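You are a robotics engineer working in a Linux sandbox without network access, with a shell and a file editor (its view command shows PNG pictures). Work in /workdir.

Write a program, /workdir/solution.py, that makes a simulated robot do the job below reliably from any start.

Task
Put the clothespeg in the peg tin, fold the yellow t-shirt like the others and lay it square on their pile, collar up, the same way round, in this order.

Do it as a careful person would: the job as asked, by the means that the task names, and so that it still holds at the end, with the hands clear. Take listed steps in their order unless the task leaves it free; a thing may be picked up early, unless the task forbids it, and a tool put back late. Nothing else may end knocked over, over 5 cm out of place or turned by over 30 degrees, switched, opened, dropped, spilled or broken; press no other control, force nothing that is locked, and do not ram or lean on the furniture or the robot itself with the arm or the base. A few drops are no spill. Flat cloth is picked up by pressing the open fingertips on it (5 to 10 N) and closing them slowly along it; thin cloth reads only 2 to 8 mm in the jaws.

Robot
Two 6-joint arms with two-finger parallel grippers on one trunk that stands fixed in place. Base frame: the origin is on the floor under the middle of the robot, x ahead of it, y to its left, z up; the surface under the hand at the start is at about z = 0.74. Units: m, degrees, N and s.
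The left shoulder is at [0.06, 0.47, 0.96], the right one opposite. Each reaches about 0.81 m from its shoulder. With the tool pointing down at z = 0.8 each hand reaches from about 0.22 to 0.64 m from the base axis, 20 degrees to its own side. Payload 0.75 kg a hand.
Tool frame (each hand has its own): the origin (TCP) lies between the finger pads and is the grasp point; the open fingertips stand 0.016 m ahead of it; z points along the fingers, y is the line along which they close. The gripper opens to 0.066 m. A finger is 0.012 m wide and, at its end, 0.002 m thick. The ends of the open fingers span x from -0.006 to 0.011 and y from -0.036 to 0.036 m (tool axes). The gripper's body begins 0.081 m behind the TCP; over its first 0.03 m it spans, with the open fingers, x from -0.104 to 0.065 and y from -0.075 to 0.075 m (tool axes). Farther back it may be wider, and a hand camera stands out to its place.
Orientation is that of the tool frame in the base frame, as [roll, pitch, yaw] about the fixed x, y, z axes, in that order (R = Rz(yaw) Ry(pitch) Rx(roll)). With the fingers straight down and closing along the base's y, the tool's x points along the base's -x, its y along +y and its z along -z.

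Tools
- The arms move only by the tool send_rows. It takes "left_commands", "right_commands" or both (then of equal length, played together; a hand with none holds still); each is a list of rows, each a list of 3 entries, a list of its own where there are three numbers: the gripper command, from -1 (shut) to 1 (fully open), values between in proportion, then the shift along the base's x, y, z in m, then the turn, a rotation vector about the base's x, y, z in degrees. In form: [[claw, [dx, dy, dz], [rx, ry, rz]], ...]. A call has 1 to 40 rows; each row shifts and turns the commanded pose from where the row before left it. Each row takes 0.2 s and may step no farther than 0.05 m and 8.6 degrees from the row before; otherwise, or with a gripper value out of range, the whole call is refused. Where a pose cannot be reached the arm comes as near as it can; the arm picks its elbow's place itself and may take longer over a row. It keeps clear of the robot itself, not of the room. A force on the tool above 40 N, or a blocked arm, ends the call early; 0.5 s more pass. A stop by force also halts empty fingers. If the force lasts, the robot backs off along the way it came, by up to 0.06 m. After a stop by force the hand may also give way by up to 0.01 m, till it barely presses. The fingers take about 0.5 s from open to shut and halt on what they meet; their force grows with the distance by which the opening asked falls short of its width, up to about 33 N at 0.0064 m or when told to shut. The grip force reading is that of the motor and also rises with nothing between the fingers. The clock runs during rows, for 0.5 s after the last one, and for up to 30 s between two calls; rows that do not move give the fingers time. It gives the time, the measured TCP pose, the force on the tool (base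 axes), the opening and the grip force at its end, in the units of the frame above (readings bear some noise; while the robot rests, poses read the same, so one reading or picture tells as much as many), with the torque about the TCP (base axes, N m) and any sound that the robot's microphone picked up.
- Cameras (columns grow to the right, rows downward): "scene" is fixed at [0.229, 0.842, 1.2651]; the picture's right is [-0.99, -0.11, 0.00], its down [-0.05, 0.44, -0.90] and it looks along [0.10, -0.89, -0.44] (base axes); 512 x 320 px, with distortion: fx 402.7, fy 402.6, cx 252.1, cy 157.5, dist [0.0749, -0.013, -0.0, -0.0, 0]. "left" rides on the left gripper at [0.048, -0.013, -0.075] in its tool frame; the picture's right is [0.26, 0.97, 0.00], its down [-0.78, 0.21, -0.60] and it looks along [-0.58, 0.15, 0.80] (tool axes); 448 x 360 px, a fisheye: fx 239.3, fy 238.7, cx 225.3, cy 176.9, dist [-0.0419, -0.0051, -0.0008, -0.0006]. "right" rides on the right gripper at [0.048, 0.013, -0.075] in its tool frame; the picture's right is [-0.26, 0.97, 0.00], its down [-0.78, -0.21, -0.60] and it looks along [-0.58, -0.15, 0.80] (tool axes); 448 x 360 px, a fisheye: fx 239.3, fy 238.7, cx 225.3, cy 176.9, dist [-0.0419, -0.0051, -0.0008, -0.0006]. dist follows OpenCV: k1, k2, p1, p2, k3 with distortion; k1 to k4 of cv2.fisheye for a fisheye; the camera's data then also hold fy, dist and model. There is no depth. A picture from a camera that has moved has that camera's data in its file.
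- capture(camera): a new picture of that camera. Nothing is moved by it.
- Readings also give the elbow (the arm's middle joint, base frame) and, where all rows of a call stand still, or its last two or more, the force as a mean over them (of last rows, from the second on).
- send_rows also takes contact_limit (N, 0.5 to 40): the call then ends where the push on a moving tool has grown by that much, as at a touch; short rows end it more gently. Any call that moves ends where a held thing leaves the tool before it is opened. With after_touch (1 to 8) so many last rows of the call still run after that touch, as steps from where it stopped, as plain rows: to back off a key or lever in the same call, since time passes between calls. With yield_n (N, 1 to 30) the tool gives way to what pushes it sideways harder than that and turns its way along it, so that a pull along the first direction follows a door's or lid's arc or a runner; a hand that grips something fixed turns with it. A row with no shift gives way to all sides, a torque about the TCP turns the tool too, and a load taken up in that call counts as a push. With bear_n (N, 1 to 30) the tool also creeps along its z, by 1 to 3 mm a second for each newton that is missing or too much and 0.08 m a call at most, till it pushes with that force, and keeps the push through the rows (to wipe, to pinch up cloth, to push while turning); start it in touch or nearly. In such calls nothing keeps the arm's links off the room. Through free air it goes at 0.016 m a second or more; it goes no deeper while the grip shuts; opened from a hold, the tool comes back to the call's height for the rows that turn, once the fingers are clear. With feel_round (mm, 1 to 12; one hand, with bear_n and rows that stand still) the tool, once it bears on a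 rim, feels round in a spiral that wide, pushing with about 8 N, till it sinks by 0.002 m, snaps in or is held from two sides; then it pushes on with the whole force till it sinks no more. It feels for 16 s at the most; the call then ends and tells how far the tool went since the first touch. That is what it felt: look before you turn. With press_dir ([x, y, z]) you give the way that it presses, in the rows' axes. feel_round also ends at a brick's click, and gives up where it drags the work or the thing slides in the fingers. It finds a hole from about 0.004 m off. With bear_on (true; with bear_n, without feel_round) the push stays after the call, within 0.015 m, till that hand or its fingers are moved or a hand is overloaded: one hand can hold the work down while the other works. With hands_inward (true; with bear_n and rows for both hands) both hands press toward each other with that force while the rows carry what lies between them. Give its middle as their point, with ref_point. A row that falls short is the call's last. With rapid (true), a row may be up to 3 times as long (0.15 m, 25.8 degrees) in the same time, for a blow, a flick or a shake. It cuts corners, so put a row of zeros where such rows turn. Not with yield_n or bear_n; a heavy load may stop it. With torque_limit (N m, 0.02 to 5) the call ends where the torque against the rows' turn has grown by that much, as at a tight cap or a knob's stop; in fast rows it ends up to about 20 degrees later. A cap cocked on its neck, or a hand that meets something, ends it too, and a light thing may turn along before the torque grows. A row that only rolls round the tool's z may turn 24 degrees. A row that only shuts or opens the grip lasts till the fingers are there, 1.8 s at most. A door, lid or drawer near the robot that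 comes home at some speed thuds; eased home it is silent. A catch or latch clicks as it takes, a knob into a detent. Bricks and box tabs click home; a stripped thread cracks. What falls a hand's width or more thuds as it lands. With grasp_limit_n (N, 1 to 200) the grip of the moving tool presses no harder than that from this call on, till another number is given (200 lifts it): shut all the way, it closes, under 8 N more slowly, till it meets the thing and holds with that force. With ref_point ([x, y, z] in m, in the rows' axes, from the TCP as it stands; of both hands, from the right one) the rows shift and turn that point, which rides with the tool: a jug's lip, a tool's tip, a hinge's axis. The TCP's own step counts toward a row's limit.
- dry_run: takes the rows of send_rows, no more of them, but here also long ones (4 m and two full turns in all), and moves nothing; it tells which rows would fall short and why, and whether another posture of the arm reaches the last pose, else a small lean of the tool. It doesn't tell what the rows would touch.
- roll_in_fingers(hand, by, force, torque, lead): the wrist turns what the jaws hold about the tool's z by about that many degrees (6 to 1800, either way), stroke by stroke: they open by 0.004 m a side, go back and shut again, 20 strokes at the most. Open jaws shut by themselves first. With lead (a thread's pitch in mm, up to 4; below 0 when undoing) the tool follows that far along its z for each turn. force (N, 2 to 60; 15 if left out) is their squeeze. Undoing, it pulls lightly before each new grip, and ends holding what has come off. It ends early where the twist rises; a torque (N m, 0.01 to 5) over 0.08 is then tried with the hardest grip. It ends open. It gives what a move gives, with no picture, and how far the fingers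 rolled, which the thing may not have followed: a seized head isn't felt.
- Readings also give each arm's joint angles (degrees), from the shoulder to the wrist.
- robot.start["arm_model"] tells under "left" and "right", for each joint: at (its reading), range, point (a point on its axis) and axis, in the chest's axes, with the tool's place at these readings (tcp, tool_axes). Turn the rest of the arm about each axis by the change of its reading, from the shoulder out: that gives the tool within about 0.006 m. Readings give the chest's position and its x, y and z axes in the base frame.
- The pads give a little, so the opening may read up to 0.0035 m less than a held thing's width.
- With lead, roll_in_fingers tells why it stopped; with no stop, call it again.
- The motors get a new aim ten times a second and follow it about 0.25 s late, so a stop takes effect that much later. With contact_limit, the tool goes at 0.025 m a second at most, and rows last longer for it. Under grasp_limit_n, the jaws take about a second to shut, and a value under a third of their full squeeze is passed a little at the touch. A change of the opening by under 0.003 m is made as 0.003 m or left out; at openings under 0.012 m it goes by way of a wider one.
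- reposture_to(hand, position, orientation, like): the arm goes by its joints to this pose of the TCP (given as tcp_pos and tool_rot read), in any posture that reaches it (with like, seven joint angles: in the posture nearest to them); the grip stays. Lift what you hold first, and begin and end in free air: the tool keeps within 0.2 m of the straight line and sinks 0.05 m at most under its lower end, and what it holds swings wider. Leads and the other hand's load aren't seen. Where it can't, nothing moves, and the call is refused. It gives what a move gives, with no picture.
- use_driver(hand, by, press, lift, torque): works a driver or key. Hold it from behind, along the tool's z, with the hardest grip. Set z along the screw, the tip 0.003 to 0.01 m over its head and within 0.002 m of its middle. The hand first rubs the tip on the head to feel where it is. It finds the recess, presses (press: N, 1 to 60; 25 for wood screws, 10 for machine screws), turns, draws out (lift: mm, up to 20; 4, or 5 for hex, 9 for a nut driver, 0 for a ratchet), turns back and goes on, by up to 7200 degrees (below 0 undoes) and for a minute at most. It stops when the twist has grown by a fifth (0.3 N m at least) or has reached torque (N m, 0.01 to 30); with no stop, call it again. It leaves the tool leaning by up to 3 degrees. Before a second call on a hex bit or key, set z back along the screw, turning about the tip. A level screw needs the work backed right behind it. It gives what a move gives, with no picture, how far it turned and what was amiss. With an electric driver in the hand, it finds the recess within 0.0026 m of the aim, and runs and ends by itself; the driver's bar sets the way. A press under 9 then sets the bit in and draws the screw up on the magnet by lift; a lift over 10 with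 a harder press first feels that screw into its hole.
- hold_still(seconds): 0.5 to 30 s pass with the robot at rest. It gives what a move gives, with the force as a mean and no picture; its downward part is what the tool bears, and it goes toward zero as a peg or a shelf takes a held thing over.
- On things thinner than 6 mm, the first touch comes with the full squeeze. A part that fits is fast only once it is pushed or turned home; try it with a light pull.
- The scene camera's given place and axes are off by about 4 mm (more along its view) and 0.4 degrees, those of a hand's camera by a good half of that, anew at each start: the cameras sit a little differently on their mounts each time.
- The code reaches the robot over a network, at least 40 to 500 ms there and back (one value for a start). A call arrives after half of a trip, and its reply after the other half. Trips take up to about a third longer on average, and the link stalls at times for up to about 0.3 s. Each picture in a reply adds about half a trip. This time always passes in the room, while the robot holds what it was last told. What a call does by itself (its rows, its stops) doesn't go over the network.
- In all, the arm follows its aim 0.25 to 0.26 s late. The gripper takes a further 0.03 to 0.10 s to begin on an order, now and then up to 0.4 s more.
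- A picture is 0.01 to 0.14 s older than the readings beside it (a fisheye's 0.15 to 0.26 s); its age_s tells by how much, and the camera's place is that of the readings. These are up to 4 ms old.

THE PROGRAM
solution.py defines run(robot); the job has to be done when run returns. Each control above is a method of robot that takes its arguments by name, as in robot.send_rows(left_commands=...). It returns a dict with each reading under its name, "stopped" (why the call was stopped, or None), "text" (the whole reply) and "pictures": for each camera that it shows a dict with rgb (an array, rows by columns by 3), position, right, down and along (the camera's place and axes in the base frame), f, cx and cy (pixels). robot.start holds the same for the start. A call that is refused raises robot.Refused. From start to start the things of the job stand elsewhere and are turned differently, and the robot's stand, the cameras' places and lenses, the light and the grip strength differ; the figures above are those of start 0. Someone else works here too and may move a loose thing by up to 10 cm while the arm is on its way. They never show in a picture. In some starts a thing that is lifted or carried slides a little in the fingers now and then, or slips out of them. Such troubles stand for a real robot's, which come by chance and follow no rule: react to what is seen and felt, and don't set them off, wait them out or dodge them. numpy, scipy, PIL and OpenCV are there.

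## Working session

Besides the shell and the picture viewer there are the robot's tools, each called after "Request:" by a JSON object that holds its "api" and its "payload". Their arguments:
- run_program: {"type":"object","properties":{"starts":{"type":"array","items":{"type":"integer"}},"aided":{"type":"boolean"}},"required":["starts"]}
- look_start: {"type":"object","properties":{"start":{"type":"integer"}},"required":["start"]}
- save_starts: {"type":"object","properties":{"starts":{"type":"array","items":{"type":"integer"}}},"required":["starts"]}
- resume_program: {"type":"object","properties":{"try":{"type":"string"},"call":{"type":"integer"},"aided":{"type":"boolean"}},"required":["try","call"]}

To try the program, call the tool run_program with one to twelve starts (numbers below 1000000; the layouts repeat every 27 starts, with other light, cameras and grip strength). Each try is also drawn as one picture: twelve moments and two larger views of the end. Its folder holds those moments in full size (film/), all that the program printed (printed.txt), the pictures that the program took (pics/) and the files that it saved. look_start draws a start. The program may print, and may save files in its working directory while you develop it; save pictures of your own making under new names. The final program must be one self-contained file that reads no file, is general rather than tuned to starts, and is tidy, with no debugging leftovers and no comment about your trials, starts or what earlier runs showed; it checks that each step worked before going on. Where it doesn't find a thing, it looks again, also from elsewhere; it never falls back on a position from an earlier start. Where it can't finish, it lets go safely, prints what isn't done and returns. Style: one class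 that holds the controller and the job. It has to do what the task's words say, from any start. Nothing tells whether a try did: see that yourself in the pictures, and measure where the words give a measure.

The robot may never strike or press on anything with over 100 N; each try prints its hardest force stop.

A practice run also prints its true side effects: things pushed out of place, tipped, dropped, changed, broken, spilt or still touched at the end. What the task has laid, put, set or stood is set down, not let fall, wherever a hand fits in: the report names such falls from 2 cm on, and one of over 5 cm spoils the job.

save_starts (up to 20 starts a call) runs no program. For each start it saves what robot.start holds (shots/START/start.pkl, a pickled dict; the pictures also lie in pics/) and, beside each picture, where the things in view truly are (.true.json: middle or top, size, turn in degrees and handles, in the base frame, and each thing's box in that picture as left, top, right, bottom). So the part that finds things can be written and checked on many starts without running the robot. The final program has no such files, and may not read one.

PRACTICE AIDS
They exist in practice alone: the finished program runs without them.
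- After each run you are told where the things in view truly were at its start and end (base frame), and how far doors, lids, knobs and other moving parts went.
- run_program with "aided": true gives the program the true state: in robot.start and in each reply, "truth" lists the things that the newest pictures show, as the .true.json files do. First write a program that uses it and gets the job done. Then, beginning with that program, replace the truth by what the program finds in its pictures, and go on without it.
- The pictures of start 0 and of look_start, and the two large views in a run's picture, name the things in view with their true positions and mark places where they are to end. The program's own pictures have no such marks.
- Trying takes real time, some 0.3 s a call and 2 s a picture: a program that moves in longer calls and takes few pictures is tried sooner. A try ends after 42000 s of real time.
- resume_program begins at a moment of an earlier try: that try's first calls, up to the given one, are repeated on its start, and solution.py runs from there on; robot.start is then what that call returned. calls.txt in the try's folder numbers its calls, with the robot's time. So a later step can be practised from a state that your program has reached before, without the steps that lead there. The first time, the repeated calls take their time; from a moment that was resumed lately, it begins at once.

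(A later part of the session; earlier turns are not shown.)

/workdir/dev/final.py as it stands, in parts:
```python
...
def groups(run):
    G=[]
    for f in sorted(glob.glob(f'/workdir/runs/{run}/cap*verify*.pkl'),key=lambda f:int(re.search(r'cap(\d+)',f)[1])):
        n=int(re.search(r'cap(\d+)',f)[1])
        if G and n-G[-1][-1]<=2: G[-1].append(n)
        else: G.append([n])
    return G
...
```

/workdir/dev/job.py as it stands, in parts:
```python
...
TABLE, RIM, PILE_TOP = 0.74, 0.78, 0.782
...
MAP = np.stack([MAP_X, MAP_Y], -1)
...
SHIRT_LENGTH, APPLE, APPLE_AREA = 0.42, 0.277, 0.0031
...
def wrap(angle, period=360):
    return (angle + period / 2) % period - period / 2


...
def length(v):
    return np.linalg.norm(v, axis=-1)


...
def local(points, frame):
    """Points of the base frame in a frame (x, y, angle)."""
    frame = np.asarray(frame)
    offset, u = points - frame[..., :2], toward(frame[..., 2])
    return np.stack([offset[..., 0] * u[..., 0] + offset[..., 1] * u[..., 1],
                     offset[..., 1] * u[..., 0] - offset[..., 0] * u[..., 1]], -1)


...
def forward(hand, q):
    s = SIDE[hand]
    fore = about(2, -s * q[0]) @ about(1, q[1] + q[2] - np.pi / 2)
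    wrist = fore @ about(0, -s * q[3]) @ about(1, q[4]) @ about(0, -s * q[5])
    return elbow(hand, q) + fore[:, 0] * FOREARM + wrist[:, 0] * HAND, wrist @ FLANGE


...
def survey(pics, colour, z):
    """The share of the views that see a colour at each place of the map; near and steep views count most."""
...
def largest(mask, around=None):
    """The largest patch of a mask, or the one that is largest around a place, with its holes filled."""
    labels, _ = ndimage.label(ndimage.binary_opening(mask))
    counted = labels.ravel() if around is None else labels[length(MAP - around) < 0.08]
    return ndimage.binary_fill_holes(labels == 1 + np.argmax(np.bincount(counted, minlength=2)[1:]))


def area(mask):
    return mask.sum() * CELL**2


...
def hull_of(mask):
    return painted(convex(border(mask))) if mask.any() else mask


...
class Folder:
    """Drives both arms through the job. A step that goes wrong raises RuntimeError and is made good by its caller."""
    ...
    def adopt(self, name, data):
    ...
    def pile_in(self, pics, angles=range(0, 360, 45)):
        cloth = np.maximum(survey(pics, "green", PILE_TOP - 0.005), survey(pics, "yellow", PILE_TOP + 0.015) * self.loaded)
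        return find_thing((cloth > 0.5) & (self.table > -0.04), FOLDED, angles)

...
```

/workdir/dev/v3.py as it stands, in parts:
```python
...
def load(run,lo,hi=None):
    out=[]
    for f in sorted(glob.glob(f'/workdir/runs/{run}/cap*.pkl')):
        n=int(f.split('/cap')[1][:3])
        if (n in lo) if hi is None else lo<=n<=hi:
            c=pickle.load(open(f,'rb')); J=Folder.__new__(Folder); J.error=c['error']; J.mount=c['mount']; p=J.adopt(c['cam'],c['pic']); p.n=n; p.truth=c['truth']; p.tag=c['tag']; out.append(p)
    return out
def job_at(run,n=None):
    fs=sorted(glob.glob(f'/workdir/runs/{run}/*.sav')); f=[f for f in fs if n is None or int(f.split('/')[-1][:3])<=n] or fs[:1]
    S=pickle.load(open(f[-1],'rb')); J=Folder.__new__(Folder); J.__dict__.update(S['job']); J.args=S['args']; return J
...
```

```bash
cd /workdir/dev; cat > q.py <<'EOF'
from v3 import *
for run in sys.argv[1:]:
    L=[l.split() for l in open(f'/workdir/runs/{run}/calls.txt') if l[0].isdigit()]
    d=[float(b[1])-float(a[1]) for a,b in zip(L,L[1:]) if a[3]==b[3]=='capture']
    ages=[];mv=[]
    for f in sorted(glob.glob(f'/workdir/runs/{run}/cap*_left_*.pkl'))[:40]:
        c=pickle.load(open(f,'rb')); ages.append(c['pic'].get('age_s'))
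        J=Folder.__new__(Folder); J.error=c['error']; J.mount=c['mount']; p=J.adopt('left',c['pic']); q=np.radians(np.delete(c['state']['left_joint angles'],2))
        mv.append(length(forward('left',q)[0]-forward('left',p.read)[0]))
    print(run,'trip %.2f'%np.median(d),'age',np.round([min(ages),max(ages)],2),'moved since reply mm',np.round(np.percentile(mv,[50,90,100])*1000,1))
EOF
python q.py $(cd ../runs; ls -d 026_*)
```

```text
026_start123 trip 0.20 age [0.21 0.24] moved since reply mm [0.9 1.9 2.1]
026_start29 trip 0.10 age [0.2  0.23] moved since reply mm [0.7 0.9 1.4]
026_start33 trip 0.20 age [0.21 0.25] moved since reply mm [1.  1.4 1.8]
026_start38 trip 0.20 age [0.17 0.2 ] moved since reply mm [1.  1.9 2.2]
026_start47 trip 0.50 age [0.16 0.19] moved since reply mm [1.1 1.5 3.2]
026_start57 trip 0.20 age [0.22 0.25] moved since reply mm [1.  1.7 2.5]
026_start62 trip 0.30 age [0.17 0.2 ] moved since reply mm [1.1 1.7 2.1]
026_start67 trip 0.10 age [0.18 0.21] moved since reply mm [0.6 1.  1.2]
026_start68 trip 0.10 age [0.2  0.24] moved since reply mm [0.7 1.2 1.8]
026_start76 trip 0.40 age [0.22 0.26] moved since reply mm [0.9 1.6 2. ]
```

```bash
cd /workdir/dev; cat > q.py <<'EOF'
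from v3 import *
from final import groups
for run in sys.argv[1:]:
    for k,ns in enumerate(groups(run)):
        P=load(run,ns); T=P[-1].truth; J=job_at(run,ns[0]); g=T['folded green t-shirt']; y=T['yellow t-shirt']; fr=np.r_[g['centre'][:2],g['yaw']+90]
        pre=job_at(run,[int(f.split('/')[-1][:3]) for f in sorted(glob.glob(f'/workdir/runs/{run}/*_drape.sav')) if int(f.split('/')[-1][:3])<ns[0]][-1]).things['pile'].frame
        J.loaded=True; fit=J.pile_in(P,fr[2]+np.array([-20,0,20]))
        if fit is None: print(run,ns,'nofit'); continue
        yel,red=(survey(P,c,PILE_TOP+0.015) for c in ('yellow','red')); m=largest(yel+red*hull_of(largest(yel>0.5,fr[:2]))>0.5,fr[:2])
        ap=m&(survey(P,'red',PILE_TOP+0.028)>0.5); green=(survey(P,'green',PILE_TOP)>0.5)&(length(MAP-fr[:2])<0.2)&~m
        def ext(f): return ((np.percentile(local(MAP[m],f),[0.3,99.7],0)+[[-0.002],[0.002]]).T.ravel()*1000).round().astype(int)
        C=local(np.array(y['corners']+[y['neck']])[:,:2],fr)*1000
        f=pre if k==0 else fit; e=ext(f); a=local(MAP[ap].mean(0),f)*1000
        print(run[4:],ns[0],'true',np.array([C[:,0].min(),C[:,0].max(),C[:,1].min(),C[:,1].max()]).round().astype(int),'vs true frame',ext(fr),'vs used',e,'frame err',(local(f[:2],fr)*1000).round(),'%.0f'%wrap(f[2]-fr[2]),'apple top %.0f side %.0f area %.2f green %.0f'%(e[1]-a[0],a[1]-(e[2]+e[3])/2,area(ap)/APPLE_AREA,area(green)*1e4))
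EOF
python q.py $(cd ../runs; ls -d 026_* 023_*)
```

```text
start30 292 true [-111  106  -87   98] vs true frame [-120  103  -91   97] vs used [-113  110  -89   99] frame err [-7. -2.] 0 apple top 139 side -4 area 1.21 green 0
start30 353 true [-113  106  -88   97] vs true frame [-110  107  -95   92] vs used [-109  109  -92   95] frame err [-1. -2.] -1 apple top 138 side -5 area 1.19 green 4
start49 250 true [-120  104  -68   87] vs true frame [-123   98  -88   98] vs used [-121  102  -86   99] frame err [-3. -1.] 1 apple top 139 side 0 area 1.09 green 0
start49 353 true [-113  106  -70   91] vs true frame [-116  102  -83  105] vs used [-110  106  -99   90] frame err [-2. 13.] -3 apple top 140 side -1 area 1.23 green 12
start53 227 true [-110  107  -76   81] vs true frame [-117  104  -91   87] vs used [-113  107  -85   92] frame err [-4. -5.] 1 apple top 139 side -3 area 1.09 green 0
start53 343 true [-110  108  -76   85] vs true frame [-108  111  -85   94] vs used [-108  111  -89   91] frame err [1. 3.] 0 apple top 139 side -4 area 1.13 green 0
start123 322 true [-110  121  -88   93] vs true frame [-114  122  -89  105] vs used [-115  123  -97   97] frame err [-1.  8.] 1 apple top 157 side -3 area 1.15 green 0
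start123 367 true [-109  121  -89   93] vs true frame [-106  131  -96   98] vs used [-109  127  -90  104] frame err [ 3. -5.] -2 apple top 156 side -3 area 1.20 green 0
start123 390 true [-111  121  -89   93] vs true frame [-108  130  -96   99] vs used [-109  128  -90  105] frame err [ 1. -6.] -0 apple top 157 side -1 area 1.19 green 0
start33 242 true [-103  128  -96   87] vs true frame [-111  127 -105   86] vs used [-108  130 -107   84] frame err [-2.  1.] 1 apple top 159 side 1 area 1.16 green 0
start33 314 true [-101  129  -95   88] vs true frame [-105  129 -105   87] vs used [-128  107 -100   90] frame err [22. -4.] 1 apple top 158 side -1 area 1.15 green 7
start33 346 true [-101  128  -97   87] vs true frame [-107  127 -107   87] vs used [-128  105 -100   91] frame err [22. -5.] 2 apple top 157 side -2 area 1.21 green 5
start38 213 true [-152  101  -80   96] vs true frame [-142  108  -93   94] vs used [-140  111  -91   96] frame err [-3. -2.] 1 apple top 149 side -6 area 1.13 green 7
start47 220 true [-117   98  -90   80] vs true frame [-116  107  -84   97] vs used [-117  107  -92   90] frame err [0. 7.] 1 apple top 137 side 1 area 0.99 green 1
start47 271 true [-120   95  -88   90] vs true frame [-124   95  -88  102] vs used [-108  110  -91   99] frame err [-15.   3.] -1 apple top 137 side -6 area 1.13 green 0
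start47 294 true [-120   95  -88   90] vs true frame [-125   95  -88  102] vs used [-108  111  -91  100] frame err [-16.   3.] -1 apple top 139 side -6 area 1.17 green 0
start57 333 true [-110   87 -115   86] vs true frame [-119  107 -116   91] vs used [-121  105 -117   92] frame err [ 2. -0.] -1 apple top 111 side 9 area 1.09 green 1
start57 397 true [-109   91 -111   81] vs true frame [-114  109 -117   83] vs used [-111  111  -89  112] frame err [ -2. -28.] -2 apple top 113 side 7 area 0.95 green 3
start57 420 true [-108   90 -114   81] vs true frame [-115  111 -118   84] vs used [-111  115  -91  114] frame err [ -4. -28.] -2 apple top 116 side 7 area 1.04 green 3
start62 239 true [-108  113  -78   87] vs true frame [-120  111  -86   85] vs used [-118  114  -80   90] frame err [-3. -6.] 1 apple top 138 side -7 area 1.06 green 1
start62 379 true [-110  113  -72   92] vs true frame [-108  113  -76   99] vs used [-112  109  -87   88] frame err [3. 8.] 5 apple top 132 side -5 area 1.04 green 18
start62 402 true [-115  113  -72   92] vs true frame [-112  113  -78  100] vs used [-113  110  -86   88] frame err [1. 9.] 4 apple top 132 side -7 area 1.09 green 13
start67 262 true [-112  107  -77   86] vs true frame [-111  122  -95  102] vs used [-119  116  -92  100] frame err [7. 1.] 3 apple top 141 side 10 area 1.17 green 0
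start67 337 true [-124  103  -71   90] vs true frame [-124  106  -82  110] vs used [-113  115 -104   90] frame err [-8. 20.] -2 apple top 140 side 9 area 1.22 green 2
start67 414 true [-128  102  -73   92] vs true frame [-129  111  -83  113] vs used [-125  112 -109   91] frame err [-0. 22.] -3 apple top 143 side 7 area 1.30 green 1
start68 298 true [-112  128  -87   96] vs true frame [-124  123  -98   99] vs used [-119  130 -100   93] frame err [-6.  4.] 3 apple top 168 side 3 area 1.15 green 1
start76 233 true [-121  117  -67   86] vs true frame [-124  111  -83   90] vs used [-121  114  -82   90] frame err [-3. -0.] 1 apple top 136 side -4 area 1.08 green 1
```

```bash
cd /workdir/dev; grep -h "^#[0-9]* pat \[" ../runs/026_start*/log.txt | cut -c1-110 | grep -v ",0.9\]"; python - <<'EOF'
import json,glob
t=json.load(open(glob.glob('/workdir/shots/0/pics/*scene.true.json')[0]))
for x in (t if isinstance(t,list) else t.get('things',t)):
    if 'green' in str(x) or 'yellow' in str(x): print(x)
EOF
```

```text
#385 pat [613.8 s,11 rows,real 28/9902]  | r [0.334,-0.279,0.806] e[1,-2,5] lean 1 F[1,0,2] w35.0
#387 pat [617.3 s,9 rows,real 30/9960]  | r [0.36,-0.386,0.806] e[-1,0,6] lean 1 F[-1,1,3] w35.0
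#343 pat [528.9 s,9 rows,real 34/7967]  | r [0.347,-0.316,0.806] e[-1,0,11] lean 1 F[0,0,2] w34.5
#289 pat [508.9 s,12 rows,real 42/7078]  | r [0.345,-0.186,0.806] e[0,1,3] lean 1 F[0,1,2] w34.7
#291 pat [512.7 s,9 rows,real 41/7169]  | r [0.362,-0.294,0.806] e[-1,4,4] lean 2 F[0,0,4] w34.7
#417 pat [645.4 s,9 rows,real 32/10336]  | r [0.393,-0.551,0.806] e[-3,2,8] lean 1 F[1,0,2] w34.8
#397 pat [630.8 s,11 rows,real 33/8193]  | r [0.429,-0.254,0.806] e[5,-2,4] lean 1 F[0,0,3] w35.2 stops so far
#399 pat [634.4 s,9 rows,real 39/8272]  | r [0.422,-0.364,0.806] e[4,2,5] lean 1 F[1,1,3] w35.2 stops so far: 
#409 pat [594.0 s,10 rows,real 25/7654]  | r [0.289,-0.331,0.806] e[1,3,4] lean 1 F[0,0,3] w35.0 stops so far:
#411 pat [597.5 s,9 rows,real 28/7709]  | r [0.304,-0.44,0.806] e[1,4,4] lean 1 F[1,0,3] w35.0 stops so far: 1
{'name': 'yellow t-shirt', 'centre': [0.44, 0.342, 0.777], 'corners': [[0.433, 0.452, 0.748], [0.34, 0.378, 0.746], [0.379, 0.266, 0.747], [0.537, 0.31, 0.784]], 'top_z': 0.85, 'own_corners': [[0.42, 0.326, 0.745], [0.442, 0.374, 0.746], [0.43, 0.432, 0.745], [0.476, 0.283, 0.745]], 'lies_open': 0.18, 'neck': [0.444, 0.368, 0.813], 'box': [100, 228, 214, 323]}
{'name': 'folded green t-shirt', 'centre': [0.425, -0.335, 0.771], 'size': [0.189, 0.229, 0.021], 'yaw': -91.0, 'tilt': 0, 'foot_top_z': [0.761, 0.782], 'box': [190, 118, 263, 144]}
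```

```bash
cd /workdir/dev; ls; wc -l part1.py part2.py part3.py dev.py; cat mk.sh; cat ed.py
```

```text
__pycache__
both.py
core.py
dev.py
devjob.py
e1.py
ed.py
exp.py
exp2.py
exp3.py
fake.py
final.py
halves.py
job.py
lib.py
lies.py
mk.sh
montage.py
offs.py
orth.py
out
part1.py
part2.py
part2_v1.py
part3.py
part3_v1.py
pinchlog.py
pushfit.py
pushlog.py
q.py
reg.py
scenes.py
see.py
sheet.py
show.sh
stages.py
steps.py
stiff.py
t.py
t_cal.py
t_cal2.py
t_col.py
t_diag.py
t_lie.py
t_plan.py
t_push.py
t_sh.py
t_stock.py
tiplog.py
v2.py
v3.py
view.py
  416 part1.py
  192 part2.py
  769 part3.py
  100 dev.py
 1477 total
#!/bin/bash
cd /workdir/dev; cat part1.py part2.py $(ls part3.py 2>/dev/null) > job.py
def sub(f,*pairs):
    s=open('/workdir/dev/'+f).read()
    for a,b in zip(pairs[::2],pairs[1::2]):
        assert s.count(a)==1,(s.count(a),a[:80])
        s=s.replace(a,b)
    open('/workdir/dev/'+f,'w').write(s)
def between(f,a,b,new):
    s=open('/workdir/dev/'+f).read(); assert s.count(a)==1,a; i=s.index(a); j=s.index(b,i+1)
    open('/workdir/dev/'+f,'w').write(s[:i]+new+s[j:])
```

```bash
cd /workdir/dev; cat part1.py
```

```text
"""Puts the clothespeg in its tin, then folds the yellow t-shirt onto the pile of the others.

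The shirt is opened out and laid face up, folded in half, and draped on the pile so that both of its sides turn
under. That takes both hands, so the tray and the pile are shifted for the while and put back at the end.
"""
from itertools import combinations, product
from types import SimpleNamespace

import cv2
import numpy as np
from scipy import ndimage
from scipy.optimize import least_squares
from scipy.spatial.transform import Rotation

TABLE, RIM, PILE_TOP = 0.74, 0.78, 0.782
MIDDLE = 0.1
OPEN, SHUT = 1.0, -1.0
SIDE = {"left": 1, "right": -1}
OTHER = {"left": "right", "right": "left"}

UPPER_ARM, FOREARM, HAND, ELBOW_BEND = 0.3058, 0.3, 0.1997, np.radians(11.27)
FINGERTIP, REACH = 0.016, 0.594
DOWN = np.diag([-1.0, 1.0, -1.0])
FLANGE = np.array([[0, 0, 1.0], [0, 1, 0], [-1, 0, 0]])
PALM_BALLS = [[0, y, -0.096, 0.023] for y in np.linspace(-0.06, 0.06, 6)] + [
    [0, 0, -0.13, 0.033], [0, 0, -0.165, 0.033], [-0.05, 0, -0.115, 0.022], [-0.082, 0, -0.118, 0.03],
    [0.05, 0, -0.08, 0.022]]
HAND_BALLS = np.array([[0, 0, -0.015, 0.02], [0, 0, -0.055, 0.03]] + PALM_BALLS)

CELL = 0.004
MAP_X, MAP_Y = np.meshgrid(np.arange(0.12, 1.0, CELL), np.arange(-0.8, 0.8, CELL), indexing="ij")
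MAP = np.stack([MAP_X, MAP_Y], -1)

# One half of each outline, as (along, across). A shirt's collar points along; the flat shirt's origin is on its hem.
SHIRT, FOLDED, TRAY, TIN = (np.concatenate([half, np.array(half)[::-1] * [1, -1]]) for half in (
    [[0.407, 0], [0.42, 0.06], [0.379, 0.14], [0.305, 0.25], [0.225, 0.2], [0.24, 0.153], [0, 0.146]],
    [[0.096, 0], [0.106, 0.052], [0.095, 0.062], [0.085, 0.088], [-0.095, 0.083], [-0.106, 0.07]],
    [[0.135, 0.1], [0.12, 0.115], [-0.12, 0.115], [-0.135, 0.1]],
    [[0.08, 0.042], [-0.08, 0.042]]))
SHIRT_LENGTH, APPLE, APPLE_AREA = 0.42, 0.277, 0.0031
SHOULDER, HALF_FOLD, SIDE_FOLD = np.array([0.386, 0.127]), 0.2, 0.085


# ---------------------------------------------------------------- geometry

def wrap(angle, period=360):
    return (angle + period / 2) % period - period / 2


def hinge(x):
    return np.maximum(x, 0)


def length(v):
    return np.linalg.norm(v, axis=-1)


def unit(v):
    return np.asarray(v, float) / (length(v) + 1e-12)


def bearing(v):
    return np.degrees(np.arctan2(v[1], v[0]))


def toward(angle):
    return np.stack([np.cos(np.radians(angle)), np.sin(np.radians(angle))], -1)


def at(xy, z):
    xy = np.asarray(xy, float)[..., :2]
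    return np.concatenate([xy, np.full(xy.shape[:-1] + (1,), z)], -1)


def placed(points, frame):
    """Points given in a frame (x, y, angle), in the base frame."""
    points, frame = np.asarray(points), np.asarray(frame)
    return frame[..., :2] + points[..., :1] * toward(frame[..., 2]) + points[..., 1:] * toward(frame[..., 2] + 90)


def local(points, frame):
    """Points of the base frame in a frame (x, y, angle)."""
    frame = np.asarray(frame)
    offset, u = points - frame[..., :2], toward(frame[..., 2])
    return np.stack([offset[..., 0] * u[..., 0] + offset[..., 1] * u[..., 1],
                     offset[..., 1] * u[..., 0] - offset[..., 0] * u[..., 1]], -1)


def about(axis, radians):
    c, s, i, j = np.cos(radians), np.sin(radians), (axis + 1) % 3, (axis + 2) % 3
    R = np.eye(3)
    R[i, i], R[i, j], R[j, i], R[j, j] = c, -s, s, c
    return R


def leaning(lean, azimuth):
    """The rotation that swings a downward tool's tip toward the azimuth."""
    turn = about(2, np.radians(azimuth))
    return turn @ about(1, -np.radians(lean)) @ turn.T


def tool(yaw=0, lean=0, azimuth=None):
    """A downward tool whose camera looks toward yaw; its jaws close across that."""
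    return leaning(lean, yaw if azimuth is None else azimuth) @ about(2, np.radians(yaw)) @ DOWN


def jaws(opening):
    return opening / 0.033 - 1


def block(frame, outline, top):
    """A thing that stands in the way, as a box around its outline."""
    return SimpleNamespace(frame=np.array(frame), half=np.max(outline, 0), top=top)


def distance_to(box, points):
    beside = length(hinge(abs(local(points[..., :2], box.frame)) - box.half))
    return np.hypot(beside, hinge(points[..., 2] - box.top))


STAND = block([-0.1, 0, 0], [[0.3, 0.6]], 0.83)


# ---------------------------------------------------------------- the arms

def shoulder(hand):
    return np.array([0.06, 0.47 * SIDE[hand], 0.96])


def heading(hand, p):
    return bearing(np.asarray(p)[:2] - shoulder(hand)[:2])


def radius(hand, p):
    return length(np.asarray(p)[..., :2] - shoulder(hand)[:2])


def easy_yaw(hand, p, yaw):
    """Of yaw and its opposite, the one that needs the lesser roll of the wrist."""
    return heading(hand, p) + wrap(yaw - heading(hand, p), 180)


def elbow(hand, q):
    return shoulder(hand) + (about(2, -SIDE[hand] * q[0]) @ about(1, q[1] + ELBOW_BEND))[:, 2] * UPPER_ARM


def forward(hand, q):
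    s = SIDE[hand]
    fore = about(2, -s * q[0]) @ about(1, q[1] + q[2] - np.pi / 2)
    wrist = fore @ about(0, -s * q[3]) @ about(1, q[4]) @ about(0, -s * q[5])
    return elbow(hand, q) + fore[:, 0] * FOREARM + wrist[:, 0] * HAND, wrist @ FLANGE


def inverse(hand, p, R):
    s = SIDE[hand]
    w = p - R[:, 2] * HAND - shoulder(hand)
    d = np.sqrt(w @ w)
    waist = np.arctan2(w[1], w[0])
    rise = np.arccos(min(1, (UPPER_ARM**2 + d * d - FOREARM**2) / (2 * UPPER_ARM * d)))
    inner = np.arccos(max(-1, (UPPER_ARM**2 + FOREARM**2 - d * d) / (2 * UPPER_ARM * FOREARM)))
    q1 = np.arctan2(np.hypot(w[0], w[1]), w[2]) - rise - ELBOW_BEND
    q2 = np.pi - inner + ELBOW_BEND
    M = (about(2, waist) @ about(1, q1 + q2 - np.pi / 2)).T @ R @ FLANGE.T
    return np.array([-s * waist, q1, q2, -s * np.arctan2(M[1, 0], -M[2, 0]),
                     np.arctan2(np.hypot(M[1, 0], M[2, 0]), M[0, 0]), -s * np.arctan2(M[0, 1], M[0, 2])])


def strain(hand, p, R):
    """Above zero where the pose lies beyond the arm's reach or the wrist's bend."""
    q = np.degrees(inverse(hand, p, R))
    return max(length(p - R[:, 2] * HAND - shoulder(hand)) - REACH, (q[4] - 120) * 0.003, (q[1] - 67) * 0.0015)


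def within_reach(hand, p, R):
    """The pose, leaned outward by as little as reach asks, and drawn in if that is not enough."""
    if strain(hand, p, R) <= 0:
        return p, R
    azimuth, offset = heading(hand, p), p - shoulder(hand)
    present = np.degrees(np.arctan2(R[:2, 2] @ toward(azimuth), -R[2, 2]))
    low, high = 0, max(0, np.degrees(np.arctan2(np.hypot(*offset[:2]), -offset[2])) - 26 - present)
    for _ in range(9):
        middle = (low + high) / 2
        low, high = (low, middle) if strain(hand, p, leaning(middle, azimuth) @ R) <= 0 else (middle, high)
    R = leaning(high, azimuth) @ R
    for _ in range(40):
        excess = strain(hand, p, R)
        if excess <= 1e-4:
            break
        p = p - at(toward(azimuth), 0) * excess
    return p, R


def stance(tips, yaws, things, give, lean=0, seed=None):
    """Tool poses for given fingertips that are in reach and keep clear of each other and of the things.

    Each tool twists away from its yaw, and leans along and across it, by as little as it must; give weighs these.
    """
    def poses(x):
        turns = {hand: leaning(across, yaws[hand] + 90) @ tool(yaws[hand] + twist, lean + along, yaws[hand])
                 for hand, (twist, along, across) in zip(tips, x.reshape(-1, 3))}
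        return {hand: dict(p=tips[hand] - R[:, 2] * FINGERTIP, R=R) for hand, R in turns.items()}

    def faults(x):
        found, hulls = [], []
        for hand, pose in poses(x).items():
            p, R = pose["p"], pose["R"]
            q, wrist = inverse(hand, p, R), p - R[:, 2] * HAND
            balls = np.r_[np.c_[HAND_BALLS[:, :3] @ R.T + p, HAND_BALLS[:, 3]],
                          np.c_[np.linspace(wrist, elbow(hand, q), 8), np.full(8, 0.033)]]
            q, body = np.degrees(q), balls[2:]
            found += [length(wrist - shoulder(hand)) - REACH + 0.003, (q[1] - 66) * 0.0015, (q[4] - 118) * 0.002,
                      (22 - q[4]) * 0.001, (abs(q[3]) - 100) * 0.0003, (abs(q[5]) - 168) * 0.001,
                      TABLE + 0.012 - min(body[:, 2] - body[:, 3])]
            found += [0.014 - min(distance_to(box, body) - body[:, 3]) for box in (STAND, *things)]
            hulls.append(balls)
        if len(hulls) == 2:
            a, b = hulls
            found.append(0.018 - np.min(length(a[:, None, :3] - b[:, :3]) - a[:, None, 3] - b[:, 3]))
        return hinge(np.array(found))

    weights = np.tile(give, len(tips))
    x = np.zeros(len(weights)) if seed is None else seed
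    if faults(0 * x).any():
        for softness in (0.01, 0.003, 0.001):
            x = least_squares(lambda y: np.r_[(y - 100) / weights, faults(y - 100) / softness], x + 100,
                              x_scale=10, diff_step=2e-3, max_nfev=12, ftol=1e-3).x - 100
    else:
        x = 0 * x
    return SimpleNamespace(poses=poses(x), turns=x, effort=length(x / weights), fault=faults(x).max())


# ---------------------------------------------------------------- pictures

def picture(data):
    u, _, v = np.linalg.svd(np.array([data["right"], data["down"], data["along"]], float).T)
    return SimpleNamespace(
        rgb=np.asarray(data["rgb"]), position=np.array(data["position"], float), R=u @ v, colours=None,
        focal=np.array([data["f"], data.get("fy", data["f"])]), centre=np.array([data["cx"], data["cy"]]),
        dist=np.array(data.get("dist", np.zeros(5)), float), fisheye=data.get("model") == "fisheye")


def project(pic, points):
    c = (points - pic.position) @ pic.R
    r = np.hypot(c[..., 0], c[..., 1]) + 1e-12
    t = np.arctan2(r, c[..., 2]) if pic.fisheye else r / np.maximum(c[..., 2], 1e-3)
    terms = pic.dist[:4] if pic.fisheye else pic.dist[[0, 1, 4]]
    bent = t * np.polyval(np.r_[terms[::-1], 1], np.minimum(t * t, 2.2))
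    return c[..., :2] * (bent / r)[..., None] * pic.focal + pic.centre


def rectify(pic, image, z):
    """The image as seen from straight above, for what lies at height z."""
    uv = project(pic, at(MAP, z)).astype(np.float32)
    return cv2.remap(np.asarray(image, np.float32), uv[..., 0], uv[..., 1], cv2.INTER_LINEAR)


def tints(pic):
    """Each pixel's warmth, greenness and brightness against the table's; that is the bluest wide thing in view."""
    rgb = cv2.GaussianBlur(pic.rgb.astype(np.float32), (0, 0), 0.7) + 3
    warm, green = np.log(rgb[..., 0] / rgb[..., 2]), np.log(rgb[..., 1] / np.sqrt(rgb[..., 0] * rgb[..., 2]))
    light = rgb.max(2)
    lit = light > 0.4 * np.percentile(light, 80)
    table = lit & (warm < np.percentile(warm[lit], 8) + 0.13)
    return warm - np.median(warm[table]), green - np.median(green[table]), light / np.median(light[table])


def table_grain(pic):
    """The table top's mottling on the map, and where it is seen."""
    sight = at(MAP, TABLE) - pic.position
    sight /= length(sight)[..., None]
    warm, green, light = (cv2.GaussianBlur(tint, (0, 0), 1) for tint in tints(pic))
    table = (warm < 0.14) & (abs(green) < 0.1) & (light > 0.55)
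    seen = rectify(pic, ndimage.binary_erosion(table, iterations=3), TABLE) > 0.99
    seen = (seen & (sight @ pic.R[:, 2] > 0.45) & (sight[..., 2] < -0.33)).astype(np.float32)
    grey = np.log(cv2.GaussianBlur(pic.rgb.astype(np.float32), (0, 0), 0.8) @ np.float32([0.45, 0.4, 0.15]) + 5)
    grey = rectify(pic, grey, TABLE) * seen
    fine, coarse = (cv2.GaussianBlur(grey, (0, 0), s) / (cv2.GaussianBlur(seen, (0, 0), s) + 1e-4) for s in (0.9, 3))
    grain = (fine - coarse) * seen
    spread = 1.48 * np.median(abs(grain[seen > 0])) + 1e-6 if seen.any() else 1
    return np.clip(grain / spread, -2.5, 2.5).astype(np.float32), seen


def match_grain(first, second, search, half=14, stride=12):
    """Pairs of map points at which two pictures show the same patch of the table."""
    (a, seen_a), (b, seen_b) = first, second
    size, pad = 2 * half + 1, half + search
    usable = (cv2.blur(seen_a, (size, size)) > 0.6) & (cv2.blur(seen_b, (size, size)) > 0.4)
    a, b, pairs = np.pad(a, half), np.pad(b, pad), []
    for i, j in np.argwhere(usable[::stride, ::stride]) * stride:
        score = cv2.matchTemplate(b[i:i + 2 * pad + 1, j:j + 2 * pad + 1], a[i:i + size, j:j + size], cv2.TM_CCORR)
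        _, best, _, (v, u) = cv2.minMaxLoc(score)
        if not (0 < u < 2 * search and 0 < v < 2 * search) or best < 0.2 * size**2:
            continue
        before, after = score[[u - 1, u], [v, v - 1]], score[[u + 1, u], [v, v + 1]]
        shift = np.array([u, v]) - search + 0.5 * (before - after) / (before + after - 2 * best - 1e-6)
        score[max(0, u - 3):u + 4, max(0, v - 3):v + 4] = 0
        if score.max() < 0.72 * best:
            pairs.append([MAP[i, j], MAP[i, j] + shift * CELL])
    return np.reshape(pairs, (-1, 2, 2))


def colours(pic):
    """Sort a picture's pixels by their tints, which glare washes out; the robot's own dark parts are not clear."""
    warm, green, light = tints(pic)
    glare = hinge(cv2.GaussianBlur(pic.rgb[..., 0].astype(np.float32), (0, 0), 0.7) - 225) / 30
    core = (warm > 0.78 - 0.28 * glare) & (green > np.maximum(0.125 - 0.02 * glare, 0.11 * warm)) & (light > 0.3)
    yellow = ndimage.binary_dilation(core, iterations=3) & (warm > 0.66 - 0.2 * glare) & (green > 0.07)
    dark = (light < 0.62) & (abs(warm - 0.35) < 0.25) & (abs(green) < 0.1) | (light < 0.2)
    dark = ndimage.binary_dilation(ndimage.binary_opening(dark, iterations=2), iterations=3)
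    return {"yellow": yellow, "clear": ~dark, "red": (warm > 0.6) & (green < 0.13 * glare - 0.22),
            "green": (green > 0.13) & (abs(warm - 0.35) < 0.3) & (light > 0.3) & ~yellow,
            "table": (warm < 0.19) & (abs(green) < 0.1) & (light > 0.3),
            "pale": (warm > 0.28) & (warm < 1.2) & (abs(green - 0.02) < 0.13) & (light > 0.6) | yellow}


def survey(pics, colour, z):
    """The share of the views that see a colour at each place of the map; near and steep views count most."""
    votes, weights = 0, 1e-9
    for pic in pics:
        pic.colours = pic.colours or colours(pic)
        sight = at(MAP, z) - pic.position
        distance = length(sight)
        clear, found = np.moveaxis(rectify(pic, np.dstack([pic.colours["clear"], pic.colours[colour]]), z), -1, 0)
        weight = (clear > 0.99) * (sight @ pic.R[:, 2] > 0.3 * distance) * sight[..., 2]**6 / distance**8
        votes, weights = votes + weight * found, weights + weight
    return votes / weights


# ---------------------------------------------------------------- shapes on the map

def largest(mask, around=None):
    """The largest patch of a mask, or the one that is largest around a place, with its holes filled."""
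    labels, _ = ndimage.label(ndimage.binary_opening(mask))
    counted = labels.ravel() if around is None else labels[length(MAP - around) < 0.08]
    return ndimage.binary_fill_holes(labels == 1 + np.argmax(np.bincount(counted, minlength=2)[1:]))


def area(mask):
    return mask.sum() * CELL**2


def overlap(a, b):
    return (a & b).sum() / max(1, (a | b).sum())


def painted(polygon):
    image = np.zeros(MAP_X.shape, np.uint8)
    cv2.fillPoly(image, [np.round((polygon - MAP[0, 0])[:, ::-1] / CELL * 16).astype(np.int32)], 1, shift=4)
    return image > 0


def border(mask):
    contours, _ = cv2.findContours(mask.astype(np.uint8), cv2.RETR_EXTERNAL, cv2.CHAIN_APPROX_NONE)
    columns, rows = max(contours, key=len)[:, 0].T
    return MAP[rows, columns]


def convex(points):
    return cv2.convexHull(points.astype(np.float32))[:, 0].astype(float)


def hull_of(mask):
    return painted(convex(border(mask))) if mask.any() else mask


def dense(polygon, step=0.006):
    return np.concatenate([np.linspace(a, b, int(length(b - a) / step + 0.5), endpoint=False)
                           for a, b in zip(polygon, np.roll(polygon, -1, 0))])


def depth_in(mask):
    """The distance from a mask's edge, above zero inside it."""
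    return (ndimage.distance_transform_edt(mask) - ndimage.distance_transform_edt(~mask) - mask + 0.5) * CELL


def lookup(field, points, order=1):
    return ndimage.map_coordinates(field, np.moveaxis((points - MAP[0, 0]) / CELL, -1, 0), order=order, mode="nearest")


def settle(misses, start, scales=(0.02, 0.005)):
    """Adjust frames (x, y, angle, ...) until most of the misses vanish; give them and their cost."""
    x, size = np.array(start, float), np.resize([0.01, 0.01, 3], len(start))
    for scale in scales:
        result = least_squares(lambda y: misses(x + (y - 10) * size), np.full(len(x), 10.0), loss="cauchy",
                               f_scale=scale, diff_step=0.01, max_nfev=15)
        x = x + (result.x - 10) * size
    return x, result.cost


def fit_outline(mask, points, middle, angles):
    """The frame at which an outline's points lie best on a mask's edge, and the share of them that do."""
    depth = depth_in(mask)
    frame, _ = min((settle(lambda x: lookup(depth, placed(points, x)), [*middle, angle]) for angle in angles),
                   key=lambda fit: fit[1])
    return frame, np.mean(abs(lookup(depth, placed(points, frame))) < 0.01)


def find_thing(mask, outline, angles=range(0, 360, 45)):
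    mask = largest(mask)
    if area(mask) < 0.5 * area(painted(outline + 0.5)):
        return None
    frame, share = fit_outline(mask, dense(outline), MAP[mask].mean(0), angles)
    return frame if share > 0.55 else None


def find_peg(pale, ground, likely):
    """The best match for a pale bar of the peg's size with nothing but the ground around it: (score, frame)."""
    cells = np.stack(np.mgrid[-20:21, -20:21], -1) * CELL
    pale, ground, best = pale.astype(np.float32), ground.astype(np.float32), (0, np.zeros(3))
    for angle in range(0, 180, 6):
        beyond = np.max(abs(local(cells, [0, 0, angle])) - [0.055, 0.008], -1)
        bar, ring = (np.float32(part / part.sum()) for part in (beyond < 0, abs(beyond - 0.012) < 0.005))
        score = (cv2.filter2D(pale, -1, bar - ring) * hinge(2 * cv2.filter2D(ground, -1, ring) - 1)) * likely
        if score.max() > best[0]:
            best = (score.max(), np.r_[MAP.reshape(-1, 2)[score.argmax()], angle])
    return best
```

```bash
cd /workdir/dev; cat part2.py
```

```text
# ---------------------------------------------------------------- the shirt's lie

SHIRT_DEPTH = depth_in(painted(SHIRT + [0.3, 0]))
NO_CREASE = np.array([-1.0, 0, 0])


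def shirt_depth(points, frame):
    return lookup(SHIRT_DEPTH, local(points, frame) + [0.3, 0])


def mirrored(points, crease):
    """A crease is a frame on the fold line whose first axis points into the cloth."""
    return placed(local(points, crease) * [-1, 1], crease)


def lying_at(points, frame, crease):
    """Where points of the flat shirt lie when it is folded over at a crease."""
    points = local(placed(points, frame), crease)
    return placed(np.stack([abs(points[..., 0]), points[..., 1]], -1), crease)


def folded_depth(points, frame, crease):
    layers = np.maximum(shirt_depth(points, frame), shirt_depth(mirrored(points, crease), frame))
    return np.minimum(layers, local(points, crease)[..., 0])


def astray(apple, place):
    return area(apple & (length(MAP - place) > 0.06)) > 0.08 * APPLE_AREA + 0.2 * area(apple)


def read_lie(mask, apple):
    """Explain a silhouette as the shirt lying flat, or folded over once along one of the silhouette's sides."""
    depth, edge, outline = depth_in(mask), border(mask), dense(SHIRT, 0.015)
    edge = edge[::max(1, len(edge) // 100)]
    corners = cv2.approxPolyDP(convex(edge).astype(np.float32)[:, None], 0.015, True)[:, 0].astype(float)
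    sides = sorted(zip(corners, np.roll(corners, -1, 0)), key=lambda side: -length(side[1] - side[0]))
    creases = [np.r_[(a + b) / 2, bearing(b - a) + 90] for a, b in sides[:3] if length(b - a) > 0.2]
    middles, angles = MAP[::5, ::5][mask[::5, ::5]], np.arange(0, 360, 10)[:, None]
    frames = np.concatenate([middles - 0.22 * toward(angles), np.repeat(angles[..., None], len(middles), 1)], -1)

    def misses(frame, crease, every=1):
        return np.concatenate([folded_depth(edge[::every], frame, crease),
                               hinge(-lookup(depth, lying_at(outline[::every], frame, crease)))], -1)

    lies = []
    for crease in [NO_CREASE] + creases:
        cost = np.minimum(abs(misses(frames[:, :, None], crease, 3)), 0.03).mean(-1)
        least = cost.min(1)
        dips = np.flatnonzero((least <= np.roll(least, 1)) & (least <= np.roll(least, -1)))
        for i in sorted(dips, key=least.__getitem__)[:4]:
            start = np.r_[frames[i, cost[i].argmin()], crease]
            x, rest = settle(lambda x: misses(x[:3], x[3:]), start, (0.015, 0.006))
            rest *= (0.75 if crease is NO_CREASE else 1) * (2 if astray(apple, lying_at([APPLE, 0], x[:3], x[3:])) else 1)
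            lies.append(SimpleNamespace(frame=x[:3], crease=x[3:], cost=rest, mask=mask, depth=depth))
    lie = min(lies, key=lambda lie: lie.cost)
    lie.overlap = overlap(mask, folded_depth(MAP, lie.frame, lie.crease) > 0)
    return lie


def grip_at(mask, corner):
    """The spot at which to pinch a corner of the cloth, and the bearing that leads inward from it."""
    inward = unit(MAP[mask & (length(MAP - corner) < 0.05)].mean(0) - corner)
    return corner + 0.018 * inward, bearing(inward)


def diagonals(lie):
    """Each sleeve's tip with the opposite corner of the hem, where both lie bare; the one to the left comes first."""
    corners = convex(border(lie.mask))
    for side in (1, -1):
        ends = np.array([[0.29, 0.24 * side], [0, -0.146 * side]])
        flat, lying = placed(ends, lie.frame), lying_at(ends, lie.frame, lie.crease)
        doubled = shirt_depth(mirrored(flat, lie.crease), lie.frame) > -0.01
        seen = corners[length(corners - lying[:, None]).argmin(1)]
        if length(seen - lying).max() < 0.045 and not any(doubled & (abs(local(flat, lie.crease)[:, 0]) > 0.03)):
            yield seen[np.argsort(-seen[:, 1])]


def collar_outline():
    top = dense(SHIRT)
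    return top[(top[:, 0] > 0.3) & (abs(top[:, 1]) < 0.115)]


def find_shoulders(lie, apple):
    """The frame that suits the collar's outline and a spot just inside the rim of each shoulder, if they show."""
    neck, ahead = lying_at([[SHOULDER[0], 0], [SHIRT_LENGTH, 0]], lie.frame, lie.crease)
    top = collar_outline() - [SHOULDER[0], 0]
    frame, _ = settle(lambda x: lookup(lie.depth, placed(top, x)), [*neck, bearing(ahead - neck)], (0.01, 0.004))
    lines = [placed(np.linspace([0.012, across], [-0.045, across], 30), frame) for across in SHOULDER[1] * np.r_[1, -1]]
    spots = [line[lookup(lie.depth, line) > 0.008][:1] for line in lines]
    fits = np.mean(abs(lookup(lie.depth, placed(top, frame))) < 0.007) > 0.6
    frame[:2] = placed([-SHOULDER[0], 0], frame)
    if fits and all(map(len, spots)) and not astray(apple, placed([APPLE, 0], frame)):
        return SimpleNamespace(frame=frame, spots=np.concatenate(spots))
    return None


def lies_open(mask, frame):
    """Whether the shirt's trunk lies flat, with little cloth anywhere else but in the sleeves."""
    along, across = np.moveaxis(local(MAP, frame), -1, 0)
    trunk = (abs(along - 0.24) < 0.13) & (abs(across) < 0.125)
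    stray = (along > SHIRT_LENGTH + 0.012) | (along < 0.15) & (abs(across) > 0.185)
    return min(mask[trunk & (across * side > 0.05)].mean() for side in (1, -1)) > 0.93 and area(mask & stray) < 0.002


def fit_halved(mask, apple, guess):
    """The frame of the shirt folded in half, square to its fold, and how far along it that fold lies."""
    depth, collar, fold = depth_in(mask), collar_outline(), np.linspace([0, -0.1], [0, 0.1], 120)

    def misses(x):
        outline = placed(np.r_[collar, fold + [x[3], 0]], x[:3])
        return np.r_[lookup(depth, outline), np.repeat(local(apple, x[:3])[1] / 2, 60)]

    x, _ = settle(misses, [*(apple - APPLE * toward(guess)), guess, HALF_FOLD], (0.03, 0.01))
    return x[:3], x[3]


# ---------------------------------------------------------------- pushing the pile

RUN_UP, SKIM, PUSH_LEAN, LOADED_LEAN = 0.035, 0.007, 22, 28
PUSH_WRISTS = (HAND + FINGERTIP) * toward([80, 60])
PUSH_KINDS = list(product((0, 90, 180, 270), (-5, -2.5, 0, 2.5, 5)))
POSE_STEP = np.array([0.02, 0.02, 10])
POSES = np.stack(np.mgrid[14:37, -36:8, :36], -1) * POSE_STEP


def pose_cells(frames):
    cells = (frames - POSES[0, 0, 0]) / POSE_STEP
    return np.clip(cells[..., 0], 0, 22), np.clip(cells[..., 1], 0, 43), cells[..., 2] % 36


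def pose_lookup(field, frames):
    return ndimage.map_coordinates(np.dstack([field, field[..., :1]]), pose_cells(frames), order=1)


def arc(starts, face, bend, travel):
    """The pile's frames, and the fingertips' (x, y, way), as one of its faces is pushed along a circle."""
    behind, aside, follows = (0.114, -0.008 * bend, 0.8) if face % 180 == 0 else (0.09, -0.01 * bend, 1)
    turned, starts = np.degrees(bend * travel)[:, None], starts[..., None, :]
    shifts = (travel * np.sinc(turned[:, 0] / 360))[:, None] * toward(face + turned[:, 0] / 2)
    touches = placed([-behind, aside], np.c_[shifts, turned + face])
    middles = placed([behind, -aside], np.c_[touches, follows * turned + face])
    return (np.concatenate([placed(middles, starts), starts[..., 2:] + follows * turned], -1),
            np.concatenate([placed(touches, starts), starts[..., 2:] + turned + face], -1))


def push_toil(path, travel, room):
    """For each hand, what it costs to push so far along a path; endless from where it lacks reach or room."""
    ways, toil = toward(path[..., 2]), {}
    tips = path[..., :2] - np.where(travel > 0, 0, RUN_UP)[:, None] * ways
    aside = 0.033 * ways[..., ::-1] * [1, -1]
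    free = np.minimum(lookup(room, tips + aside, 0), lookup(room, tips - aside, 0)) > 0.022
    free &= tips[..., 0] > 0.27 + 0.04 * hinge(ways[..., 0])
    for hand, effort in (("left", 1.8), ("right", 1)):
        stretch = np.minimum(*(np.hypot(radius(hand, tips - back * ways), up - 0.21) for back, up in PUSH_WRISTS))
        easy = free & (stretch < REACH - 0.008) & (radius(hand, tips - 0.06 * ways) > 0.28)
        toil[hand] = np.where(np.logical_and.accumulate(easy, -1) & (travel > 0), effort + 2 * travel, np.inf)
    return toil


def push_guide(error, room, table):
    """For each pose of the pile: the risk of passing there, and the toil left, on average, till error is under 1."""
    clearance = np.min([lookup(room, placed(point, POSES)) for point in dense(convex(FOLDED * 1.07), 0.04)], 0)
    risk = (hinge(0.025 - clearance) / 0.012)**2 + hinge(0.06 - clearance) / 0.06
    risk += (hinge(0.115 - lookup(table, POSES[..., :2])) / 0.025)**2
    travel, moves = np.arange(16) * 0.02, []
    for face, bend in PUSH_KINDS:
        frames, path = arc(POSES, face, bend, travel)
        cells = np.ravel_multi_index(np.rint(pose_cells(frames)).astype(int), risk.shape, mode="wrap")
        toil = np.minimum(*push_toil(path, travel, room).values()) + np.maximum.accumulate(risk.ravel()[cells], -1)
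        moves.append((cells.astype(np.uint16), toil.astype(np.float32)))
    rest = np.full(risk.shape, 40.0)
    for _ in range(14):
        best = np.min([(toil + np.float32(rest.ravel())[cells]).min(-1) for cells, toil in moves], 0)
        rest = np.where(error(POSES) < 1, error(POSES) / 2, np.minimum(best, 40))
        rest = ndimage.gaussian_filter(rest, 0.5, mode=("nearest", "nearest", "wrap"))
    return SimpleNamespace(risk=risk, rest=rest, room=room, error=error)


def best_push(frame, guide):
    """The hand, the fingertips' path and the pile's next frame for the push that leaves the least toil."""
    travel, options = np.arange(31) * 0.01, []
    for face, bend in PUSH_KINDS:
        frames, path = arc(frame, face, bend, travel)
        after = np.where(guide.error(frames) < 0.8, guide.error(frames) / 2,
                         pose_lookup(guide.rest, frames) + 2.0 * (travel < 0.035))
        after += np.maximum.accumulate(pose_lookup(guide.risk, frames))
        for hand, toil in push_toil(path, travel, guide.room).items():
            n = np.argmin(toil + after)
            options.append(SimpleNamespace(toil=(toil + after)[n], hand=hand, path=path[:n + 1], frame=frames[n]))
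    return min(options, key=lambda option: option.toil)
```

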